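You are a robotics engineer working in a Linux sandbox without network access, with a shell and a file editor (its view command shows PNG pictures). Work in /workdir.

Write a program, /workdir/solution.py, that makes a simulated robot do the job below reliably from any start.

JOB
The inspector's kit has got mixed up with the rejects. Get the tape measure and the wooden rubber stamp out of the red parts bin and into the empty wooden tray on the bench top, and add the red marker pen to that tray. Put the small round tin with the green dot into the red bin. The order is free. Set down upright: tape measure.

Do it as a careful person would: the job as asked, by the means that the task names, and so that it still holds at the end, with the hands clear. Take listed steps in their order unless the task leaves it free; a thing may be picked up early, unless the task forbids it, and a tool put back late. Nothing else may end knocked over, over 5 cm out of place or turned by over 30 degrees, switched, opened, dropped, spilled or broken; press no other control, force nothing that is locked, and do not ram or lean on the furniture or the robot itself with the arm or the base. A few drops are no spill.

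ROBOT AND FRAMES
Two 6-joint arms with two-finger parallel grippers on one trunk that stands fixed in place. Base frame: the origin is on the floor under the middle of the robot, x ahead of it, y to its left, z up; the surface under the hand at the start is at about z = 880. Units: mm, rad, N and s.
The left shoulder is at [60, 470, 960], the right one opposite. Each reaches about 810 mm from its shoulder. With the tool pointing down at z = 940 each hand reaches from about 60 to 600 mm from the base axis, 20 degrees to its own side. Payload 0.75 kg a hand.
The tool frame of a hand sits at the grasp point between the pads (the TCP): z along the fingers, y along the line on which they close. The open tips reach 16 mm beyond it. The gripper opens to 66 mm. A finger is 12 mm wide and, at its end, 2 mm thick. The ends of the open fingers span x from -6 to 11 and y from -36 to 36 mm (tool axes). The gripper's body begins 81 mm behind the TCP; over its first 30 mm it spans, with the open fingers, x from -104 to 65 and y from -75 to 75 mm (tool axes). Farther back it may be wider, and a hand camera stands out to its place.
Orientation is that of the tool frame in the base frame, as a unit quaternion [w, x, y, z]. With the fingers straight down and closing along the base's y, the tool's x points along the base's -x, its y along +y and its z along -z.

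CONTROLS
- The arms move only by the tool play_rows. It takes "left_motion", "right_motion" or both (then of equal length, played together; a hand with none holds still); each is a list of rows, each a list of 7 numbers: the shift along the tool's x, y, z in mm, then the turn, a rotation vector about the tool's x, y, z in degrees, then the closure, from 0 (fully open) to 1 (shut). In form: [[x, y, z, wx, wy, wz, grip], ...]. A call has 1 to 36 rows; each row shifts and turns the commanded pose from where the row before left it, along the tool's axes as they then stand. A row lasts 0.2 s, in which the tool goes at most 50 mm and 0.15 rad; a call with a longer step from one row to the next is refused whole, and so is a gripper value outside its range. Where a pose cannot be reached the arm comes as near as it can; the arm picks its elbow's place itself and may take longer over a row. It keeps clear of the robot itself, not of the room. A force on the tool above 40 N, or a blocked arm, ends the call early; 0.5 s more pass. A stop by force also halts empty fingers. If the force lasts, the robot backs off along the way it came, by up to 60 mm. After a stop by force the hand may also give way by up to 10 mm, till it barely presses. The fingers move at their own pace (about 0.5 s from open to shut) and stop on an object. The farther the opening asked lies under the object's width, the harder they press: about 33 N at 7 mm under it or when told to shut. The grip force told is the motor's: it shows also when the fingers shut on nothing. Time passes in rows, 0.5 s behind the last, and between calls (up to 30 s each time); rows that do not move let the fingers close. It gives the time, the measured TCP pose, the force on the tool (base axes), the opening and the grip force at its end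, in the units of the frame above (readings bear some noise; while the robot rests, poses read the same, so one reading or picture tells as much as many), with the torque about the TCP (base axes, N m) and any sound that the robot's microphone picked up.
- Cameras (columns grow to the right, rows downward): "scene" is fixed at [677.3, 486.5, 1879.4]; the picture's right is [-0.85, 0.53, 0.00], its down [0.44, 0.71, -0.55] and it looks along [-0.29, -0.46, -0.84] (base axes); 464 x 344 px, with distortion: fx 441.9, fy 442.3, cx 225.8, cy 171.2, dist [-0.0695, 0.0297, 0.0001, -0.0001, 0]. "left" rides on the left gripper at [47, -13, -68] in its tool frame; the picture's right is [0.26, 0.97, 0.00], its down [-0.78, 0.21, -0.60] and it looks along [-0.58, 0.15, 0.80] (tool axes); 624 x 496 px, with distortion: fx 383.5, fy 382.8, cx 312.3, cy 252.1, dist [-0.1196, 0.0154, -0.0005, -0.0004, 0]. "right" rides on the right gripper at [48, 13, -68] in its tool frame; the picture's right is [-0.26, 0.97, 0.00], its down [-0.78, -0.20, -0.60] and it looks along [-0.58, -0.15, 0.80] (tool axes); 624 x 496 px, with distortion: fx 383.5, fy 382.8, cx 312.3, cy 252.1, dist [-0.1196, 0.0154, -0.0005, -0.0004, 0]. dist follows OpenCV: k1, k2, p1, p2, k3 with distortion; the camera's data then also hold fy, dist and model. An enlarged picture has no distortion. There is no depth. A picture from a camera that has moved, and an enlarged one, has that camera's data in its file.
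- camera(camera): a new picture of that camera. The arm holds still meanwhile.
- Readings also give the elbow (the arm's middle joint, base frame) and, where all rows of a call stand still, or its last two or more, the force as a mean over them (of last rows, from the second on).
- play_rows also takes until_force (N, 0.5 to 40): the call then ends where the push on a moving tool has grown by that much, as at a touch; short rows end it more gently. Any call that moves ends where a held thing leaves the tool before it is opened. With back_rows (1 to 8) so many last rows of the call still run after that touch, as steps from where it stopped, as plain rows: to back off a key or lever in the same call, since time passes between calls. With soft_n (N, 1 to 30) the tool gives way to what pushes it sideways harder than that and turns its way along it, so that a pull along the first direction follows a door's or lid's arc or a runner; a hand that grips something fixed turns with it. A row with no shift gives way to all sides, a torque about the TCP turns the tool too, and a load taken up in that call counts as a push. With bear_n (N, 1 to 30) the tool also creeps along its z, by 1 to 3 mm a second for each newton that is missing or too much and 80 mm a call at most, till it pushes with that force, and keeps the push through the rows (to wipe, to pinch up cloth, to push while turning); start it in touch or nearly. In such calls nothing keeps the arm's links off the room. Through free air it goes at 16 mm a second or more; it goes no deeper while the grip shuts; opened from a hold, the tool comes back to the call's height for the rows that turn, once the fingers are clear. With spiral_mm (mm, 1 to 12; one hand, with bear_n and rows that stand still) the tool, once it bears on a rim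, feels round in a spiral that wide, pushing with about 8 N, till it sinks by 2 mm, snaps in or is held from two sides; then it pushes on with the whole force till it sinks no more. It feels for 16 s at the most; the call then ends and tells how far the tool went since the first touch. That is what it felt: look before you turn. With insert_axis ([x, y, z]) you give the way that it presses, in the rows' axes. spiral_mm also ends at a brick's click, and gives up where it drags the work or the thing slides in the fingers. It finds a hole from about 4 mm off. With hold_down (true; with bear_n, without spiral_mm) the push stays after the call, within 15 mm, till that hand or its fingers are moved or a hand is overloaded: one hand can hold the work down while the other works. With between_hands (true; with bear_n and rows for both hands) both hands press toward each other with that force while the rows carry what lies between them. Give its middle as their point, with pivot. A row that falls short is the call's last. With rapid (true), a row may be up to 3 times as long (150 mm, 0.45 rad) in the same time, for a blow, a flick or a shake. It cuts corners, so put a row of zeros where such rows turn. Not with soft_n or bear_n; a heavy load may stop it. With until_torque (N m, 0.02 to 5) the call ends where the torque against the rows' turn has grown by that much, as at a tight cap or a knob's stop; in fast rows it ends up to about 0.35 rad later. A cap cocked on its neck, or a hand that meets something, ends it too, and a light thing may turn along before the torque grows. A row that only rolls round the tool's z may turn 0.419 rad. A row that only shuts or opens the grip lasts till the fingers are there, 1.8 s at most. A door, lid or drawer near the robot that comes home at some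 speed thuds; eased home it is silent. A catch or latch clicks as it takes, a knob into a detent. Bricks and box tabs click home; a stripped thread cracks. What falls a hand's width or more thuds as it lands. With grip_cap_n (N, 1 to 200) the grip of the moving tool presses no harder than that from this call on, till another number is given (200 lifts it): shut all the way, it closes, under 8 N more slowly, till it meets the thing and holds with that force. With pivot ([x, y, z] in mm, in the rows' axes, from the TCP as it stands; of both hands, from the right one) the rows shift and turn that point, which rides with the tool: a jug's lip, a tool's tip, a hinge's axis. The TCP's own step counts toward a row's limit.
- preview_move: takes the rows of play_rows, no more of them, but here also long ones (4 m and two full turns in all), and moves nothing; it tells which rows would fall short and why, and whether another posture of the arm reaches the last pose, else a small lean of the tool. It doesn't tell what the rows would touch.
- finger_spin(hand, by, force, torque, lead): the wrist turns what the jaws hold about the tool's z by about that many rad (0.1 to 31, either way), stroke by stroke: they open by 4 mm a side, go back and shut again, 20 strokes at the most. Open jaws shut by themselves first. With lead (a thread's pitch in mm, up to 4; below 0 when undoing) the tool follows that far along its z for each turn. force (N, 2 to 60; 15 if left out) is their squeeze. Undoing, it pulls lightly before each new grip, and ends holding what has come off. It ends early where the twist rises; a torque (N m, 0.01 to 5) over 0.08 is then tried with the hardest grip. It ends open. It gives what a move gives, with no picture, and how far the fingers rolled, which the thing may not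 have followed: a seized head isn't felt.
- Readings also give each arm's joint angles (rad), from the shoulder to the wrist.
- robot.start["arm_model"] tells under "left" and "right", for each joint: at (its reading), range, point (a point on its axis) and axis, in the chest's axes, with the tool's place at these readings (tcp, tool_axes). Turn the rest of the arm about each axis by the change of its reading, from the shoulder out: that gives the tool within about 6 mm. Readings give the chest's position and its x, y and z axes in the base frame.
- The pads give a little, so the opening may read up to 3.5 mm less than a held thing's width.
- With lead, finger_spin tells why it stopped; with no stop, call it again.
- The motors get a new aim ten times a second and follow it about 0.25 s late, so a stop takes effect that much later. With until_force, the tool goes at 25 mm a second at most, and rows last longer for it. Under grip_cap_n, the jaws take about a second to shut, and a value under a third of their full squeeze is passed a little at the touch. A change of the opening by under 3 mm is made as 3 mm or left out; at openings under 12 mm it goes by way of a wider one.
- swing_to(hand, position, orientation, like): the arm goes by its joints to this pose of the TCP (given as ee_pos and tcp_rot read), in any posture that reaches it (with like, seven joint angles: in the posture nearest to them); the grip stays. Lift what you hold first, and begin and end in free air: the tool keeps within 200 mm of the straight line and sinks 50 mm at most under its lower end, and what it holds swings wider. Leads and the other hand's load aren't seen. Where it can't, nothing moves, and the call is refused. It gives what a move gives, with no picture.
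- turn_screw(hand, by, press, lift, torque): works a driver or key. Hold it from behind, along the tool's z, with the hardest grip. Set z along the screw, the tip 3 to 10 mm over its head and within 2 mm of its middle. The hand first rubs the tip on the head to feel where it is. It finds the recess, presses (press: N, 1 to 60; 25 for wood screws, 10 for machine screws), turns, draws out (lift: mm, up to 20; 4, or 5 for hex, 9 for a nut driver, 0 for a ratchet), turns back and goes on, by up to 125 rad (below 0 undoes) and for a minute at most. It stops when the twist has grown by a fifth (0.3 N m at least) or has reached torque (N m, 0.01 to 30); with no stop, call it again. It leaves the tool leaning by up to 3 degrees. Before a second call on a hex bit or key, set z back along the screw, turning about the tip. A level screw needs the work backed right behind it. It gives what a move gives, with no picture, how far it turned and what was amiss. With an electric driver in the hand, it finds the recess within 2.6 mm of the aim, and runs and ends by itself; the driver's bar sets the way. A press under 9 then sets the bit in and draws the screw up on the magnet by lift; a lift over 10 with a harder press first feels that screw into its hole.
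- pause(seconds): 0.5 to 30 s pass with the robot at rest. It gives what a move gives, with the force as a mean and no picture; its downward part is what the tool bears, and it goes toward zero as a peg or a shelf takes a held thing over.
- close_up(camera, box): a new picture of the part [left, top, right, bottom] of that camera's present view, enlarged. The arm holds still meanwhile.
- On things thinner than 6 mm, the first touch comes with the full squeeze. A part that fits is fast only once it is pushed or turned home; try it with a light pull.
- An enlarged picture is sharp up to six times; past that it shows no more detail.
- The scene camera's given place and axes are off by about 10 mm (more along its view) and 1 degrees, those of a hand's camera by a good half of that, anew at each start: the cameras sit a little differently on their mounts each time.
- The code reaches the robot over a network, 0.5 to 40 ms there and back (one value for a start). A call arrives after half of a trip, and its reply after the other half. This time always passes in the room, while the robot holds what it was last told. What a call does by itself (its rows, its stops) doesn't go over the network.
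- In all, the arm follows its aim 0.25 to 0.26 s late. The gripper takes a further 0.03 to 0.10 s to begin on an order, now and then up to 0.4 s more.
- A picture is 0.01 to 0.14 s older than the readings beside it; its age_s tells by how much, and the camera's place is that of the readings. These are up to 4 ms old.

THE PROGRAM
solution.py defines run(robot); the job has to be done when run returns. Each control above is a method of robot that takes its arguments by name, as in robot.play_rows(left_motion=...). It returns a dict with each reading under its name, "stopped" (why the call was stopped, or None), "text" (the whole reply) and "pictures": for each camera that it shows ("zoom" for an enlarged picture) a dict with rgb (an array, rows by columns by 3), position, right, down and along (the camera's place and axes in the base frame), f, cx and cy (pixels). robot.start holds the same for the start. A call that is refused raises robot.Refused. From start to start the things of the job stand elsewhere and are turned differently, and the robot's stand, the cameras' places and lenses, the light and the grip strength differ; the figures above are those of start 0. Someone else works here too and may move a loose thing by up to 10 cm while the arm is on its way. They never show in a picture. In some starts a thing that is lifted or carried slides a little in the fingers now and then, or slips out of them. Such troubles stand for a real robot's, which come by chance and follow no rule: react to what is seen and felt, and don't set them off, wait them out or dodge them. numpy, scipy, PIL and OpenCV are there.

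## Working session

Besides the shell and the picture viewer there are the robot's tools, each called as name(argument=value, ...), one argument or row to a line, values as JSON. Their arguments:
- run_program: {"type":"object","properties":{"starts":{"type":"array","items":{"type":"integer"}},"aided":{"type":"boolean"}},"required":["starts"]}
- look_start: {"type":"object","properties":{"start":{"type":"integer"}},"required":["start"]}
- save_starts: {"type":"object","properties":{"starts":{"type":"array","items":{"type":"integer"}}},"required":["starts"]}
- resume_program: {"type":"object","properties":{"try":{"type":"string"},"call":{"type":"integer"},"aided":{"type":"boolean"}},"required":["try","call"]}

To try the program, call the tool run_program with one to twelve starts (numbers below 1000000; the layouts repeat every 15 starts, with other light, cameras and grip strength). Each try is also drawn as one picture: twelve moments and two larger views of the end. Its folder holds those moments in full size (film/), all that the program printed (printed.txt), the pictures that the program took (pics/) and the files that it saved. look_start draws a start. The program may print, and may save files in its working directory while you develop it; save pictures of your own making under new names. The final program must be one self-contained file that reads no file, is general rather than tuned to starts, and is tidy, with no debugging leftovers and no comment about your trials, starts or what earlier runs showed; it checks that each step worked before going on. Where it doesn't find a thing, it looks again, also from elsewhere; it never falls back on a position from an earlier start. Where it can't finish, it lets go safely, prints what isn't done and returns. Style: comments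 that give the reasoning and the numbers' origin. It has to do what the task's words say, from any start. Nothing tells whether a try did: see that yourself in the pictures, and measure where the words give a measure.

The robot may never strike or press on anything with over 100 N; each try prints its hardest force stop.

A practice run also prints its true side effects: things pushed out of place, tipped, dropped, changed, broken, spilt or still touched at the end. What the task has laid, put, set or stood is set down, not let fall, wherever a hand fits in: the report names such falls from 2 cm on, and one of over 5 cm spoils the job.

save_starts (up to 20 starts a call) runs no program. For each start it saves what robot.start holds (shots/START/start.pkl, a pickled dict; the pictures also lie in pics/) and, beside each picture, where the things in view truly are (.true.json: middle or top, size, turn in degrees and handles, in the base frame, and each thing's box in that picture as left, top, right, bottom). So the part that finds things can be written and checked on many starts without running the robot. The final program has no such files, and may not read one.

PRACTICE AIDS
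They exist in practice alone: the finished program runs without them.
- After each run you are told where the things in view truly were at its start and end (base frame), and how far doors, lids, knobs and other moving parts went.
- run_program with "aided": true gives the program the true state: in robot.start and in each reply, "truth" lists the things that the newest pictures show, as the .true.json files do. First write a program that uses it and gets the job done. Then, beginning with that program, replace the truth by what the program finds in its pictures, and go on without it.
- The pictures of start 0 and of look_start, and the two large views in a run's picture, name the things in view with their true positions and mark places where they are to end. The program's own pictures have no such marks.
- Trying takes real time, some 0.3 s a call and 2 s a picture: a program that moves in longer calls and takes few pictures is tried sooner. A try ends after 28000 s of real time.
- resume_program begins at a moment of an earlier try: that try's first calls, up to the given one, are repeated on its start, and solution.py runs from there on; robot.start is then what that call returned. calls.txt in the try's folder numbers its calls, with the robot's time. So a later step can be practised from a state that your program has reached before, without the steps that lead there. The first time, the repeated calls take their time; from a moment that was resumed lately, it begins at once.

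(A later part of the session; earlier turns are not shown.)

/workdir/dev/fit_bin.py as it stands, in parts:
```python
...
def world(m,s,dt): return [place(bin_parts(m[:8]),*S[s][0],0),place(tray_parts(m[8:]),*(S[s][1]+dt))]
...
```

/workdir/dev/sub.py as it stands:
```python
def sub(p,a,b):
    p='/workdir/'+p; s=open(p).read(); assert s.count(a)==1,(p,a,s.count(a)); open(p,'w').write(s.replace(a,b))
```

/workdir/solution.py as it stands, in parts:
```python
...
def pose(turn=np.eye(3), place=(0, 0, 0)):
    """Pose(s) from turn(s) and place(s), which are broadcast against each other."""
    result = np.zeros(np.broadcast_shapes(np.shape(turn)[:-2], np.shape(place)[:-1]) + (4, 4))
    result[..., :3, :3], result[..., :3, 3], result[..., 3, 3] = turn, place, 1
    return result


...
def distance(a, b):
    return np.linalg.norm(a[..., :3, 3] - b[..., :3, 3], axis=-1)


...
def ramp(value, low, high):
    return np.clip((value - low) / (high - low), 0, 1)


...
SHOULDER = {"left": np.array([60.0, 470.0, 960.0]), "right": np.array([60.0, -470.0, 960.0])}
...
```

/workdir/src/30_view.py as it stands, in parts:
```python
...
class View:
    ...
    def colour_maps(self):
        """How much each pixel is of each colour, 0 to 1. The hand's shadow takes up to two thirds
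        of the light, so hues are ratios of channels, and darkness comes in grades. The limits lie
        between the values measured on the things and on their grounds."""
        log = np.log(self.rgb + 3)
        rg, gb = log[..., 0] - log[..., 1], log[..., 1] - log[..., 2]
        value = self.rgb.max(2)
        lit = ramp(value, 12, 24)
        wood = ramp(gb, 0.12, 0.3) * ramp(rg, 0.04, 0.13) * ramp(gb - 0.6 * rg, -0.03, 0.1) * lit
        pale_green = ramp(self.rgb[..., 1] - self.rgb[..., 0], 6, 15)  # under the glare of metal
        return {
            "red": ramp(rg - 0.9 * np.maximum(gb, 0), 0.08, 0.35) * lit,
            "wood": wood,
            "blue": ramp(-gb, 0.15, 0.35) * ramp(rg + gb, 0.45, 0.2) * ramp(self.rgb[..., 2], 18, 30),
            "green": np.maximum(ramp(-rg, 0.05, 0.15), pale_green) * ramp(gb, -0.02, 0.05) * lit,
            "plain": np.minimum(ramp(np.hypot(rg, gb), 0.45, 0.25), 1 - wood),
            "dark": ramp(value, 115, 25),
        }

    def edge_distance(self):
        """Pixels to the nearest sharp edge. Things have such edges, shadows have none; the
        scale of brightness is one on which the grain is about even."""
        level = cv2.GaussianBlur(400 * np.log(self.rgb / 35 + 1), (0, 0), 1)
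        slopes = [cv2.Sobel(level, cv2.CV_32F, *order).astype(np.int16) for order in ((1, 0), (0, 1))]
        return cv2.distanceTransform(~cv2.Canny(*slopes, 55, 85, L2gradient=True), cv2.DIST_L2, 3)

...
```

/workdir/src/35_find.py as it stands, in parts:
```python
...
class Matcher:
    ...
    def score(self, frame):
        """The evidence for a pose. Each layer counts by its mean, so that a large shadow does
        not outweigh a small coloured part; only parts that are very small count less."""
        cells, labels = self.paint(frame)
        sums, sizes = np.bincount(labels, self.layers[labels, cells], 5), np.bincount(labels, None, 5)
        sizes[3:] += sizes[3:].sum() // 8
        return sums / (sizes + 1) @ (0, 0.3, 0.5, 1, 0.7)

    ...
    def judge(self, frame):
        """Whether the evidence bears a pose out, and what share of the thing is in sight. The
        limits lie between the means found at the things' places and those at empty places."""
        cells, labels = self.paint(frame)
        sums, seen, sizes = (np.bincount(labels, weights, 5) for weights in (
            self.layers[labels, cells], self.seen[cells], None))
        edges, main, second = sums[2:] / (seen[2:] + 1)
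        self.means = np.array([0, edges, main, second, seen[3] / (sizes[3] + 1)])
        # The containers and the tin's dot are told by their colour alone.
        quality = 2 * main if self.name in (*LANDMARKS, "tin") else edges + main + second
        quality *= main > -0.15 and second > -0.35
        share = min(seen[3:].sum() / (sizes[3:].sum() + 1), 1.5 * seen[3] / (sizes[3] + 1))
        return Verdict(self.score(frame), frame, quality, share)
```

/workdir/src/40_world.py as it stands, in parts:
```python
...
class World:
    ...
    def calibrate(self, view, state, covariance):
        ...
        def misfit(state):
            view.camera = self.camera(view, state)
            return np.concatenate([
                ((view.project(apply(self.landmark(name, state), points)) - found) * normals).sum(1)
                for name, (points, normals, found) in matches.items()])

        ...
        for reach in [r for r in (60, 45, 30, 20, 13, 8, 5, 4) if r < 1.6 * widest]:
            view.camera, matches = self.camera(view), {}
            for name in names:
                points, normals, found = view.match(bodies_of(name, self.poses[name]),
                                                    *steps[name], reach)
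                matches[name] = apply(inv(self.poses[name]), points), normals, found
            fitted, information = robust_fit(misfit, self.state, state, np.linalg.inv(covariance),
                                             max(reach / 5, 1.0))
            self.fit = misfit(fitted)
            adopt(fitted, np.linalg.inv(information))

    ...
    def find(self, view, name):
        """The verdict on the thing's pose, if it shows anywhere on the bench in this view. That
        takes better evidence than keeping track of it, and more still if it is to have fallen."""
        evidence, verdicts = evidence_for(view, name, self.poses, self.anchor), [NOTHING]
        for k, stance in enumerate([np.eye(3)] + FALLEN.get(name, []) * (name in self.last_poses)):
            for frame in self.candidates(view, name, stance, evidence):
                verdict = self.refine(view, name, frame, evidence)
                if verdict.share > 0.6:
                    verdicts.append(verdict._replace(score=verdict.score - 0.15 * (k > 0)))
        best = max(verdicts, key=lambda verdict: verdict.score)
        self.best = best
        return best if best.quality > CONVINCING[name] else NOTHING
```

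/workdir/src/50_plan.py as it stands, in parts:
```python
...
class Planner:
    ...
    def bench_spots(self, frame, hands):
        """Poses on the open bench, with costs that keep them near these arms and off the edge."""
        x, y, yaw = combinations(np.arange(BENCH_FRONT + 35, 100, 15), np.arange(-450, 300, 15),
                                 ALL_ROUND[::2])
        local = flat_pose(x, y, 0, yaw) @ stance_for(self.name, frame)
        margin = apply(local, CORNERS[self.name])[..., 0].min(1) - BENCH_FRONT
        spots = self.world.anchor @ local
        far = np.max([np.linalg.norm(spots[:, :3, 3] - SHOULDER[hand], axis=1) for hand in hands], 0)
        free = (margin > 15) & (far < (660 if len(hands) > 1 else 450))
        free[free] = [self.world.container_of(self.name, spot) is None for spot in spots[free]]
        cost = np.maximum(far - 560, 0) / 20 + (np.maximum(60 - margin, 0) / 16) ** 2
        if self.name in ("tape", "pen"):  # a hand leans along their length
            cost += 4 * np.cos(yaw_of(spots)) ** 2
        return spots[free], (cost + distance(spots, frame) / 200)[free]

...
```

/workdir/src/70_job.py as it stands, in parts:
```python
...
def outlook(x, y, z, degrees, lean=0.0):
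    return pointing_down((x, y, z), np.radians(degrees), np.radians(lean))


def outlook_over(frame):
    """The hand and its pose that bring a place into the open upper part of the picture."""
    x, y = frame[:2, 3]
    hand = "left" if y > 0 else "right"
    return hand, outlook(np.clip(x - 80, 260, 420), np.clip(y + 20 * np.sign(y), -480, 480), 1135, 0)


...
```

```bash
cd /workdir && cat src/70_job.py; cat mk.sh; cat dev/trace.py
```

```text
# --------------------------------------------------------------------------------------- job

def outlook(x, y, z, degrees, lean=0.0):
    return pointing_down((x, y, z), np.radians(degrees), np.radians(lean))


def outlook_over(frame):
    """The hand and its pose that bring a place into the open upper part of the picture."""
    x, y = frame[:2, 3]
    hand = "left" if y > 0 else "right"
    return hand, outlook(np.clip(x - 80, 260, 420), np.clip(y + 20 * np.sign(y), -480, 480), 1135, 0)


# Each hand waits before its own shoulder and looks across the bench, above all but the frame.
PARKED = {"left": outlook(320, 430, 1150, -75), "right": outlook(320, -450, 1150, 75)}
TRIES = 12  # grasps for one thing; a fruitless search for it or for a way to grasp it counts as 3


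class Job:
    def __init__(self, robot):
        self.robot, self.world = robot, World()
        self.arms = {hand: Arm(robot, self.world, hand) for hand in HANDS}
        self.tries = Counter()
        self.unsettled = set()  # things that were gripped and have not been set down since

    # Looking

    def park(self, hand):
        if distance(self.arms[hand].tool, PARKED[hand]) > 60:
            self.arms[hand].travel(PARKED[hand])

    def go(self, hand, goal, within=None):
        """Takes a hand somewhere, once the other one is out of its way."""
        self.park("right" if hand == "left" else "left")
        self.arms[hand].travel(goal, within)

    def look(self, hand):
        """Updates all things from the hand's view, those that are known first."""
        view, held = self.arms[hand].look(), [arm.carrying.name for arm in self.arms.values()
                                              if arm.carrying]
        for name in sorted(GOALS, key=lambda name: name not in self.world.poses):
            if name not in held and not self.unknown(LANDMARKS):
                self.world.sight(view, name)

    def look_from(self, hand, tool):
        self.go(hand, tool)
        self.look(hand)

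    def outlooks(self, names):
        """Places to look from: over where the things were last, across the bench, down into the
        containers, and then over the rest of the bench."""
        yield from [outlook_over(self.world.lost[name]) for name in names if name in self.world.lost]
        yield from PARKED.items()
        for name in LANDMARKS:
            if name in self.world.poses:
                yield outlook_over(self.world.poses[name])
        for x, y, degrees in ((330, 300, 0), (400, 300, 90), (400, 150, -90), (400, 100, 90)):
            yield "left", outlook(x, y, 1140, degrees, -10)
            yield "right", outlook(x, -y, 1140, -degrees, -10)

    def unknown(self, names):
        return [name for name in names if name not in self.world.poses]

    def survey(self, names, least=0):
        """Looks from one place after another until these things are known."""
        for count, (hand, tool) in enumerate(self.outlooks(self.unknown(names))):
            if count >= least and not self.unknown(names):
                break
            self.look_from(hand, tool)

    def is_home(self, name):
        frame, goal = self.world.poses.get(name), GOALS[name]
        return (frame is not None and goal in self.world.poses
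                and self.world.share_inside(name, frame, goal) > 0.97
                and (name != "tape" or frame[2, 2] > 0.9))

    # Handling

    def pick(self, move):
        """Homes in on the thing by pictures, and shuts the fingers on it."""
        name, arm, world, grip = move.name, self.arms[move.hand], self.world, GRIPS[move.name]
        planned = world.poses[name] @ move.grasp
        world.tried.append(planned)
        self.go(move.hand, raised(planned, HOVER), within=3)
        for _ in range(3):
            if not world.sight(arm.look(), name) or self.unknown(LANDMARKS):
                world.lose(name)
                raise Setback(f"the {LABELS[name]} is not where it was")
            tool = world.poses[name] @ move.grasp
            if (distance(tool, planned) > 20 or angle_between(tool, planned) > 0.35
                    or Planner(world, name).hand_room(tool[None], grip.opening)[0] < LEAST_ROOM):
                raise Setback(f"the {LABELS[name]} lies otherwise than planned for")
            hover = within_reach(move.hand, raised(tool, HOVER))
            if distance(arm.tool, hover) < 5 and angle_between(arm.tool, hover) < 0.08:
                break
            arm.move(hover, 10, within=3)
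        arm.set_opening(grip.opening)
        arm.reach(shaft(move.hand, raised(tool, 14), HOVER - 14, 8)[::-1], within=2, tries=3)
        arm.move(tool, 4, within=2, tries=2)
        if world.sight(arm.look(), name) and distance(arm.tool, world.poses[name] @ move.grasp) > 8:
            raise Setback(f"the {LABELS[name]} is not between the fingers")
        arm.set_opening(0)
        world.lose(name)
        if abs(arm.gap - grip.width) > 6:
            raise Setback(f"the fingers missed the {LABELS[name]}")
        arm.carrying = move
        self.unsettled.add(name)
        arm.lift(25)

    def check_spot(self, move):
        """Keeps the spot for a load if it is still free and in reach, or else aims at the best
        other one: in the thing's container, or failing that on the bench."""
        planner, spot = Planner(self.world, move.name), self.spot()
        for spots in (lambda: (spot[None], np.zeros(1)), lambda: planner.container_spots(spot),
                      lambda: planner.bench_spots(spot, [move.hand])):
            best = planner.best_set_down(move.hand, spot, move.grasp[None], np.zeros(1), *spots())
            if best[0] < np.inf:
                self.aim_at(move.name, best[2])
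                return

    def put(self, hand):
        """Carries the load to its spot, checks the spot by a picture, and sets the load down."""
        arm = self.arms[hand]
        move = arm.carrying

        def above_spot():
            return raised(self.spot() @ move.grasp, SLIDES[move.name] + RUN_IN)

        self.go(hand, above_spot(), within=4)
        for _ in range(3):
            self.look(hand)
            self.survey(LANDMARKS)
            self.check_spot(move)
            hover = within_reach(hand, above_spot())
            if distance(arm.tool, hover) < 10 and angle_between(arm.tool, hover) < 0.15:
                break
            self.go(hand, above_spot(), within=4)
        self.release(arm, self.spot())
        self.look(hand)

    def aim_at(self, name, spot):
        """Notes a spot relative to a container, whose pose is corrected with every picture."""
        self.ground = self.world.container_of(name, spot) or "bin"
        self.local_spot = inv(self.world.last_poses[self.ground]) @ spot

    def spot(self):
        return self.world.last_poses[self.ground] @ self.local_spot

    def release(self, arm, spot):
        """Sets the load down on a spot below it, and draws the fingers up clear of it."""
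        move = arm.carrying
        arm.touch_down(spot @ move.grasp, SLIDES[move.name])
        self.world.settle(move.name, spot)
        self.unsettled.discard(move.name)
        arm.carrying = None
        arm.set_opening(release_gap(move.name))
        arm.lift(HOVER + 10)
        arm.set_opening(FULL_GAP)

    def free_hands(self):
        """Ends with both hands open and clear. A load is set down, never let fall."""
        for hand, arm in self.arms.items():
            if arm.carrying:
                self.put(hand)
            elif arm.opening < FULL_GAP:
                arm.set_opening(max(arm.opening, min(arm.gap + 16, FULL_GAP)))
                arm.lift(HOVER + 10)
                arm.set_opening(FULL_GAP)

    # The whole

    def next_move(self):
        """What to do next; None if nothing is left that can be done. A thing that fell into its
        container is taken up and set down properly, if the hand gets at it there."""
        for stage in STAGES:
            while True:
                names = [name for name in stage if self.tries[name] < TRIES
                         and (name in self.unsettled or not self.is_home(name))]
                if not names:
                    break
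                self.survey([*LANDMARKS, *names])
                if self.unknown(LANDMARKS):
                    return None
                names = [name for name in names if name in self.unsettled or not self.is_home(name)]
                move = next_move(self.world, [name for name in names if name in self.world.poses])
                if move:
                    return move
                for name in names:
                    self.tries[name] += 3
                    if name in self.world.poses:  # it may lie otherwise than it seemed
                        self.look_from(*outlook_over(self.world.poses[name]))
        return None

    def work(self):
        surveyed = inspected = False
        for _ in range(5 * TRIES):
            try:
                if not surveyed:  # four views from different sides calibrate both arms
                    self.survey([*LANDMARKS, *GOALS], least=4)
                    surveyed = True
                self.free_hands()
                move = self.next_move()
                if move:
                    inspected = False
                    self.tries[move.name] += 1
                    self.aim_at(move.name, move.spot)
                    self.pick(move)
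                    self.put(move.hand)
                elif inspected or self.unknown(LANDMARKS):
                    break
                else:
                    for name in LANDMARKS:
                        self.look_from(*outlook_over(self.world.last_poses[name]))
                    inspected = True
            except (Setback, self.robot.Refused) as setback:
                print(setback)

    def wind_up(self):
        """Puts down what is still held right where it is, and draws both hands back."""
        for hand, arm in self.arms.items():
            try:
                if arm.carrying:
                    held = arm.tool @ inv(arm.carrying.grasp)
                    self.release(arm, self.world.resting(arm.carrying.name, held))
                self.park(hand)
            except (Setback, self.robot.Refused) as setback:
                print(setback)


def run(robot):
    job = Job(robot)
    job.work()
    job.wind_up()
    for name, goal in GOALS.items():
        if not job.is_home(name):
            print(f"Not done: the {LABELS[name]} was not seen in its place in the {goal}.")
#!/bin/bash
cd /workdir; if [ "$1" = final ]; then cat src/*.py > solution.py; else cat src/*.py dev/trace.py > solution.py; fi; python3 -m py_compile solution.py && wc -l solution.py


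# ======================================================================= DEV ONLY
import pickle as _pk, time as _time, traceback as _tb, os as _os
_TN={'tape':'tape','stamp':'stamp','pen':'marker','tin':'desiccant','bin':'reject bin','tray':'empty wooden'}
_log=open('trace.txt','w'); _calls=[]; _state={'n':0,'truth':{},'pic':0}
np.set_printoptions(suppress=True,linewidth=220,precision=1)
def _say(*a): print(f"[{_state['n']}]",*a,file=_log,flush=True)
def _desc(t): return f"{t[:3,3].round(1)} yaw{(np.degrees(np.arctan2(t[1,1],t[0,1]))+90)%360-180:.0f} lean{-np.degrees(np.arcsin(t[2,0])):.0f} side{np.degrees(np.arcsin(t[2,1])):.0f}"
def _inhand(t,r):
    for h,a in _state.get('arms',{}).items():
        if a.carrying and _TN[a.carrying.name] in t['name'] and h+'_ee_pos' in r:
            T=a.world.true_tool(h,told_pose(r,h))@inv(a.carrying.grasp); m=middle_of(a.carrying.name,T)
            return ['| held-model',(np.array(t['centre'])-m).round(),f"tilt {np.degrees(np.arccos(min(T[2,2],1))):.0f} gap {r[h+'_finger_gap']}"]
    return []
_wrapped_job=Job.__init__
def _jinit(s,r): _wrapped_job(s,r); _state['arms']=s.arms
Job.__init__=_jinit
class _Robot:
    def __init__(s,r): s.r=r; s.start=r.start; s.Refused=r.Refused; _calls.append(('start',None,r.start))
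    def __getattr__(s,k):
        def f(**kw):
            _state['n']+=1; r=getattr(s.r,k)(**kw); _calls.append((k,kw,r))
            if r.get('stopped'): _say('STOPPED',r['stopped'][:110])
            for l in r['text'].split('\n'):
                if not any(l.startswith(p) for p in('time','left_','right_','chest','left joints','right joints','stops so far','stopped in')) and l.strip() and k!='camera': _say('TEXT',l[:200])
            if r.get('truth'):
                for t in r['truth']:
                    for n,key in _TN.items():
                        if key in t['name'] and 'centre' in t:
                            v=(t['centre'],t['yaw'],t['tilt'],t['foot_top_z'][0])
                            if _state['truth'].get(n)!=v: _say('   TRUTH',n,*v,*_inhand(t,r))
                            _state['truth'][n]=v
            return r
        return f
def _wrap(cls,name,before=None,after=None):
    old=getattr(cls,name)
    def new(s,*a,**k):
        if before: before(s,*a,**k)
        try: r=old(s,*a,**k)
        except Setback as e:
            if not getattr(e,'told',0): _say('SETBACK',name,e); e.told=1
            raise
        if after: after(s,r,*a,**k)
        return r
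    setattr(cls,name,new)
def _flush():
    if 'view' not in _state: return
    v,w,n=_state.pop('view'); im=((255*np.clip(v.rgb[:,:,::-1]/255.,0,1)**0.7).astype(np.uint8)*v.valid[...,None]).copy()
    for name,f in _state.get('poses',{}).items():
        for u in v.project(v.outline(bodies_of(name,f),4)[0]): cv2.circle(im,tuple(np.round(u).astype(int).tolist()),1,(0,255,0),-1)
    cv2.putText(im,f'{n} {v.hand}',(8,26),0,0.9,(0,255,255),2); _os.makedirs('ov',exist_ok=True); cv2.imwrite(f'ov/{n:04d}.jpg',im)
def _looked(s,v):
    _flush(); w=s.world; _state['view']=(v,w,_state['n']); _state['poses']=dict(w.poses); fit=getattr(w,'fit',np.zeros(1))
    _say('look',s.hand,_desc(s.tool),f'gap {s.gap} n={len(fit)} med={np.median(abs(fit)) if len(fit) else 0:.2f}',*[f"{n} {w.poses[n][:2,3].round(1)} {np.degrees(yaw_of(w.poses[n])):.0f}" if n in w.poses else 'NO '+n for n in LANDMARKS])
    pk=[(_state['n'],s.hand,s.gap,_pk.dumps({**{k:x for k,x in vars(w).items() if k!='best'},'told':s.told,'carrying':s.carrying and tuple(s.carrying),'truth':dict(_state['truth'])}))]; _calls.append(('world',pk,None))
def _sighted(s,r,v,name,*a,**k):
    f=s.poses.get(name); _state['poses']=dict(s.poses)
    if r: _say('   sight',name,middle_of(name,f).round(1),f'{np.degrees(yaw_of(f)):.0f} tilt {np.degrees(np.arccos(min(f[2,2],1))):.0f}',_state.pop('q',''),_state.pop('found',''))
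    elif f is None: _say('   missing',name)
    _state.pop('q',''); _state.pop('found','')
_wrap(Arm,'look',after=_looked); _wrap(World,'sight',after=_sighted)
_wrap(World,'refine',after=lambda s,r,*a:_state.setdefault('q',f'q{r.quality:.2f} s{r.share:.2f}'))
_wrap(World,'find',after=lambda s,r,*a:_state.update(found=f'FOUND q{r.quality:.2f}' if r.frame is not None else ''))
_wrap(World,'has_moved',after=lambda s,r,v,n:r and _say('MOVED',n))
_wrap(World,'enter_landmark',after=lambda s,r,v,nm,*a:(_say('landmarks',*[f"{n} {s.poses[n][:2,3].round(1)} {np.degrees(yaw_of(s.poses[n])):.0f}" for n in LANDMARKS if n in s.poses]),_state.pop('q',''),_state.pop('found','')))
_wrap(Arm,'reach',lambda s,*a,**k:_state.update(m=_state['n']),lambda s,r,p,*a,**k:_say('move',s.hand,_desc(p[-1]),'err',(s.tool[:3,3]-p[-1][:3,3]).round(1),f"{np.degrees(angle_between(s.tool,p[-1])):.1f}deg calls {_state['n']-_state['m']} gap {s.gap} F",np.round(s.readings[s.hand+'_contact_force'])))
_wrap(Arm,'set_opening',after=lambda s,r,o:_say('opening',s.hand,o,'->',s.gap,s.readings[s.hand+'_finger_force']))
_wrap(Job,'pick',lambda s,m:_say('=== PICK',m.name,m.hand,f'cost {m.cost:.0f} z{apply(m.grasp,PAD[None])[0,2]:.0f} spot',m.spot[:3,3])); _wrap(Job,'put',lambda s,h:_say('=== PUT',h))
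_wrap(Arm,'touch_down',after=lambda s,r,g,*a:(_say('touch',s.hand,'err',(s.tool[:3,3]-g[:3,3]).round(1),f"{np.degrees(angle_between(s.tool,g)):.1f}deg"),))
_wrap(Job,'free_hands'); _wrap(Job,'next_move'); _wrap(Job,'wind_up',lambda s:_say('=== END')); _wrap(Job,'look_from')
_run=run
def run(robot):
    t=_time.time()
    try: _run(_Robot(robot))
    except Exception: _say(_tb.format_exc()); print(_tb.format_exc()[-600:])
    finally:
        _flush(); _say('end',round(_time.time()-t),'s'); _pk.dump(_calls,open('calls.pkl','wb'))
```

```bash
cd /workdir && cat dev/tr.sh; ls runs | tail -12; grep -n -E "SETBACK|===|TRUTH tape" runs/018_start104/trace.txt | cut -c1-200 | head -80
```

```text
#!/bin/bash
sed -E 's/ +/ /g' /workdir/runs/$1/trace.txt | awk -F'[][]' -v a=$2 -v b=$3 '$2>=a && $2<=b' | grep -v "${4:-XXXX}" | sed -E 's/ calls [0-9]+//; s/stopped in row//; s/the force on.*/force/' | cut -c1-${5:-140}
016_start41
016_start42
018_start100
018_start102
018_start104
018_start108
018_start115
018_start43
018_start45
018_start46
018_start47
018_start49
1:[1]    TRUTH tape [380.0, 70.0, 917.0] -90.0 1 884.0
33:[16] === PICK pen right cost 1 z8 spot [ 384.7 -208.7  889. ]
50:[27] === PUT right
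71:[42] === PICK stamp left cost 2 z46 spot [404.  209.7 880. ]
87:[54] === PUT left
113:[74] === PICK stamp left cost 8 z46 spot [ 309.2 -187.3  889. ]
128:[84] === PUT left
155:[99] === PICK tape left cost 15 z39 spot [300.9 -61.3 880. ]
166:[113]    TRUTH tape [381.0, 70.0, 917.0] -90.0 1 884.0
168:[114]    TRUTH tape [381.0, 70.0, 936.0] -90.0 0 902.0 | held-model [-2. -4.  1.] tilt 0 gap 31.6
170:[114] === PUT left
172:[115]    TRUTH tape [382.0, 85.0, 917.0] -81.0 1 884.0 | held-model [  0.  11. -93.] tilt 1 gap 0.0
173:[115] SETBACK reach the tape measure slipped out of the fingers
182:[121] === PICK tape left cost 26 z35 spot [302.2 -75.6 880. ]
192:[131]    TRUTH tape [383.0, 85.0, 917.0] -81.0 1 884.0
194:[132]    TRUTH tape [382.0, 85.0, 936.0] -81.0 1 902.0 | held-model [-2. -4.  0.] tilt 1 gap 31.6
196:[132] === PUT left
197:[133]    TRUTH tape [381.0, 83.0, 1082.0] -82.0 10 1042.0 | held-model [-4. -6. -0.] tilt 10 gap 31.6
199:[134]    TRUTH tape [300.0, -84.0, 1079.0] 119.0 18 1036.0 | held-model [-2. -5. -3.] tilt 18 gap 31.6
201:[135]    TRUTH tape [302.0, -82.0, 959.0] 119.0 2 924.0 | held-model [-1. -5. -2.] tilt 3 gap 31.6
204:[137]    TRUTH tape [302.0, -81.0, 943.0] 119.0 1 908.0 | held-model [-1. -4. -2.] tilt 1 gap 31.6
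205:[138]    TRUTH tape [302.0, -82.0, 939.0] 119.0 1 904.0 | held-model [-1. -5. -2.] tilt 1 gap 31.6
206:[139]    TRUTH tape [302.0, -81.0, 934.0] 119.0 1 899.0 | held-model [-1. -4. -2.] tilt 1 gap 31.6
207:[140]    TRUTH tape [302.0, -82.0, 930.0] 119.0 1 896.0 | held-model [-1. -4. -2.] tilt 1 gap 31.6
208:[141]    TRUTH tape [302.0, -81.0, 920.0] 119.0 1 886.0 | held-model [-1. -4. -2.] tilt 1 gap 31.6
209:[142]    TRUTH tape [302.0, -81.0, 915.0] 119.0 1 881.0 | held-model [-1. -4. -3.] tilt 1 gap 31.6
210:[143]    TRUTH tape [302.0, -82.0, 914.0] 119.0 1 880.0 | held-model [-1. -4. -2.] tilt 1 gap 31.6
212:[146]    TRUTH tape [303.0, -82.0, 913.0] 119.0 1 880.0
220:[149] === PICK tape right cost 1 z35 spot [ 396.5 -152.5  889. ]
232:[160]    TRUTH tape [302.0, -82.0, 913.0] 119.0 0 880.0
234:[161]    TRUTH tape [301.0, -84.0, 931.0] 119.0 1 897.0 | held-model [-3. -3. -0.] tilt 1 gap 31.6
236:[161] === PUT right
238:[162]    TRUTH tape [304.0, -82.0, 913.0] 118.0 1 880.0 | held-model [ -1.  -1. -77.] tilt 0 gap 0.0
239:[162] SETBACK reach the tape measure slipped out of the fingers
249:[168] === PICK tape right cost 1 z35 spot [ 398.4 -152.1  889. ]
262:[178]    TRUTH tape [302.0, -83.0, 913.0] 118.0 1 880.0
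264:[179]    TRUTH tape [302.0, -85.0, 931.0] 118.0 2 896.0 | held-model [-3. -3.  0.] tilt 1 gap 31.6
266:[179] === PUT right
267:[180]    TRUTH tape [302.0, -84.0, 985.0] 118.0 1 951.0 | held-model [-3. -3. -1.] tilt 1 gap 31.6
269:[181]    TRUTH tape [395.0, -155.0, 990.0] -158.0 1 956.0 | held-model [-3. -3. -1.] tilt 1 gap 31.6
271:[182]    TRUTH tape [395.0, -156.0, 971.0] -157.0 0 937.0 | held-model [-3. -4. -0.] tilt 0 gap 31.6
274:[184]    TRUTH tape [397.0, -156.0, 949.0] -157.0 1 915.0 | held-model [-3. -3.  1.] tilt 0 gap 31.6
275:[185]    TRUTH tape [397.0, -156.0, 947.0] -158.0 1 913.0 | held-model [-3. -3.  0.] tilt 0 gap 31.6
276:[186]    TRUTH tape [397.0, -156.0, 943.0] -158.0 1 909.0 | held-model [-3. -4.  0.] tilt 0 gap 31.6
277:[187]    TRUTH tape [397.0, -155.0, 939.0] -158.0 1 905.0 | held-model [-3. -3. -0.] tilt 0 gap 31.6
278:[188]    TRUTH tape [396.0, -156.0, 934.0] -158.0 1 900.0 | held-model [-4. -4. -0.] tilt 0 gap 31.6
279:[189]    TRUTH tape [396.0, -155.0, 931.0] -158.0 1 897.0 | held-model [-4. -3.  1.] tilt 0 gap 31.6
280:[190]    TRUTH tape [396.0, -155.0, 927.0] -158.0 1 893.0 | held-model [-4. -3.  1.] tilt 0 gap 31.6
281:[191]    TRUTH tape [396.0, -155.0, 923.0] -158.0 1 889.0 | held-model [-3. -4. -0.] tilt 0 gap 31.6
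282:[192]    TRUTH tape [396.0, -155.0, 922.0] -158.0 1 889.0 | held-model [-4. -3. -0.] tilt 0 gap 31.6
283:[193]    TRUTH tape [396.0, -155.0, 922.0] -158.0 0 889.0 | held-model [-4. -3. -0.] tilt 0 gap 31.6
285:[195]    TRUTH tape [396.0, -155.0, 922.0] -158.0 1 889.0
292:[198] === PICK tin left cost 3 z8 spot [427.4  50.3 884. ]
307:[210] === PUT left
342:[235] === END
```

```bash
cd /workdir && cp -r src src_v3 && PYTHONPATH=dev python3 - <<'E'
from sub import sub
sub('src/35_find.py', "        self.means = np.array([0, edges, main, second, seen[3] / (sizes[3] + 1)])\n", "")
sub('src/40_world.py', "            self.fit = misfit(fitted)\n", "")
sub('src/40_world.py', "        self.best = best\n", "")
E
./mk.sh final && awk 'length>100{print FILENAME": "FNR": "length}' src/*.py; python3 -m pyflakes solution.py 2>&1 | head; python3 -m pycodestyle --max-line-length=100 solution.py 2>&1 | head; cat shots/0/pics/*scene*.true.json 2>/dev/null | head -c 2500; ls shots/0 shots/0/pics
```

```text
1637 solution.py
src/30_view.py: 53: 102
src/30_view.py: 63: 102
src/35_find.py: 112: 102
src/50_plan.py: 141: 101
src/70_job.py: 11: 101
src/70_job.py: 52: 101
python3.13: No module named pyflakes
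python3.13: No module named pycodestyle
{"time_s": 0.0, "things": [{"name": "tape measure", "centre": [380.0, 70.0, 917.0], "size": [72.0, 32.0, 67.0], "yaw": -90.0, "tilt": 1, "foot_top_z": [884.0, 951.0], "box": [222, 200, 246, 232]}, {"name": "wooden tray", "top": [449.0, -99.0, 884.0], "size": [136.0, 236.0], "yaw": 91.0}, {"name": "rubber stamp", "centre": [465.0, 70.0, 923.0], "size": [62.0, 30.0, 78.0], "yaw": -90.0, "tilt": 0, "foot_top_z": [884.0, 962.0], "box": [193, 219, 216, 248]}, {"name": "marker pen", "centre": [453.0, -427.0, 889.0], "size": [135.0, 20.0, 18.0], "yaw": 83.0, "tilt": 0, "foot_top_z": [880.0, 898.0], "box": [117, 89, 135, 123]}, {"name": "green-dot desiccant tin", "centre": [296.0, 277.0, 887.0], "size": [52.0, 52.0, 14.0], "yaw": -125.0, "tilt": 0, "foot_top_z": [880.0, 894.0], "box": [298, 260, 321, 282]}, {"name": "reject bin", "top": [420.0, 70.0, 884.0], "size": [136.0, 221.0], "yaw": -90.0}, {"name": "empty wooden tray", "centre": [449.0, -99.0, 893.0], "size": [146.0, 250.0, 27.0], "yaw": 91.0, "tilt": 0, "foot_top_z": [880.0, 907.0], "box": [123, 142, 226, 229]}, {"name": "bench scale tare button", "centre": [562.0, 370.0, 944.0], "handles": [[561.0, 370.0, 946.0]], "moves": "slides", "axis": [0.51, 0.0, -0.86], "now": -0.0, "shut_open": [0.0, 2.0]}, {"name": "reject bin", "centre": [420.0, 70.0, 942.0], "size": [150.0, 235.0, 125.0], "yaw": -90.0, "tilt": 0, "foot_top_z": [880.0, 1005.0], "handles": [[306.0, 70.0, 945.0]], "box": [160, 162, 280, 272]}, {"name": "metal frame", "centre": [700.0, -300.0, 1045.0], "size": [164.0, 132.0, 330.0], "yaw": -90.0, "tilt": 0, "foot_top_z": [880.0, 1210.0], "box": [-11, 58, 98, 207]}, {"name": "brass cartridge", "centre": [592.0, -300.0, 897.0], "size": [20.0, 20.0, 136.0], "yaw": 3.0, "tilt":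 91, "foot_top_z": [884.0, 910.0], "box": [85, 134, 108, 169]}, {"name": "brass cartridge", "centre": [614.0, -300.0, 897.0], "size": [20.0, 20.0, 136.0], "yaw": 3.0, "tilt": 91, "foot_top_z": [884.0, 910.0], "box": [81, 140, 102, 173]}, {"name": "left bench drawer", "centre": [399.0, 450.0, 752.0], "handles": [[237.0, 450.0, 782.0]], "moves": "slides", "axis": [-1.0, 0.0, 0.0], "now": 0.0, "shut_open": [0.0, 360.0]}]}shots/0:
pics
start.pkl

shots/0/pics:
000_left.json
000_left.png
000_left.true.json
000_right.json
000_right.png
000_right.true.json
000_scene.json
000_scene.png
000_scene.true.json
```

```bash
cd /workdir && PYTHONPATH=dev python3 - <<'E'
from sub import sub
sub('src/30_view.py', '''            "blue": ramp(-gb, 0.15, 0.35) * ramp(rg + gb, 0.45, 0.2) * ramp(self.rgb[..., 2], 18, 30),
''', '''            "blue": (ramp(-gb, 0.15, 0.35) * ramp(rg + gb, 0.45, 0.2)
                     * ramp(self.rgb[..., 2], 18, 30)),
''')
sub('src/30_view.py', '''        slopes = [cv2.Sobel(level, cv2.CV_32F, *order).astype(np.int16) for order in ((1, 0), (0, 1))]
''', '''        slopes = [cv2.Sobel(level, cv2.CV_32F, k, 1 - k).astype(np.int16) for k in (1, 0)]
''')
sub('src/35_find.py', '''        sums, sizes = np.bincount(labels, self.layers[labels, cells], 5), np.bincount(labels, None, 5)
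''', '''        sums, sizes = (np.bincount(labels, w, 5) for w in (self.layers[labels, cells], None))
''')
sub('src/50_plan.py', '''        far = np.max([np.linalg.norm(spots[:, :3, 3] - SHOULDER[hand], axis=1) for hand in hands], 0)
''', '''        far = np.max([distance(spots, pose(place=SHOULDER[hand])) for hand in hands], axis=0)
''')
sub('src/70_job.py', '''    return hand, outlook(np.clip(x - 80, 260, 420), np.clip(y + 20 * np.sign(y), -480, 480), 1135, 0)
''', '''    x, y = np.clip([x - 80, y + 20 * np.sign(y)], [260, -480], [420, 480])
    return hand, outlook(x, y, 1135, 0)
''')
sub('src/70_job.py', '''        yield from [outlook_over(self.world.lost[name]) for name in names if name in self.world.lost]
''', '''        lost = self.world.lost
        yield from [outlook_over(lost[name]) for name in names if name in lost]
''')
E
./mk.sh final && awk 'length>100{print FILENAME": "FNR": "length}' src/*.py; python3 - <<'E'
import ast,re
s=open('/workdir/solution.py').read()
t=ast.parse(s)
names=set()
for n in ast.walk(t):
    if isinstance(n,(ast.FunctionDef,ast.ClassDef)): names.add(n.name)
    if isinstance(n,ast.Assign):
        for x in n.targets:
            for y in ast.walk(x):
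                if isinstance(y,ast.Name): names.add(y.id)
                if isinstance(y,ast.Attribute): names.add(y.attr)
    if isinstance(n,(ast.Import,ast.ImportFrom)):
        for a in n.names: names.add(a.asname or a.name)
for n in sorted(names):
    if len(re.findall(r'\b'+re.escape(n)+r'\b',s))<2: print('unused',n)
E
```

```text
1640 solution.py
unused run
```

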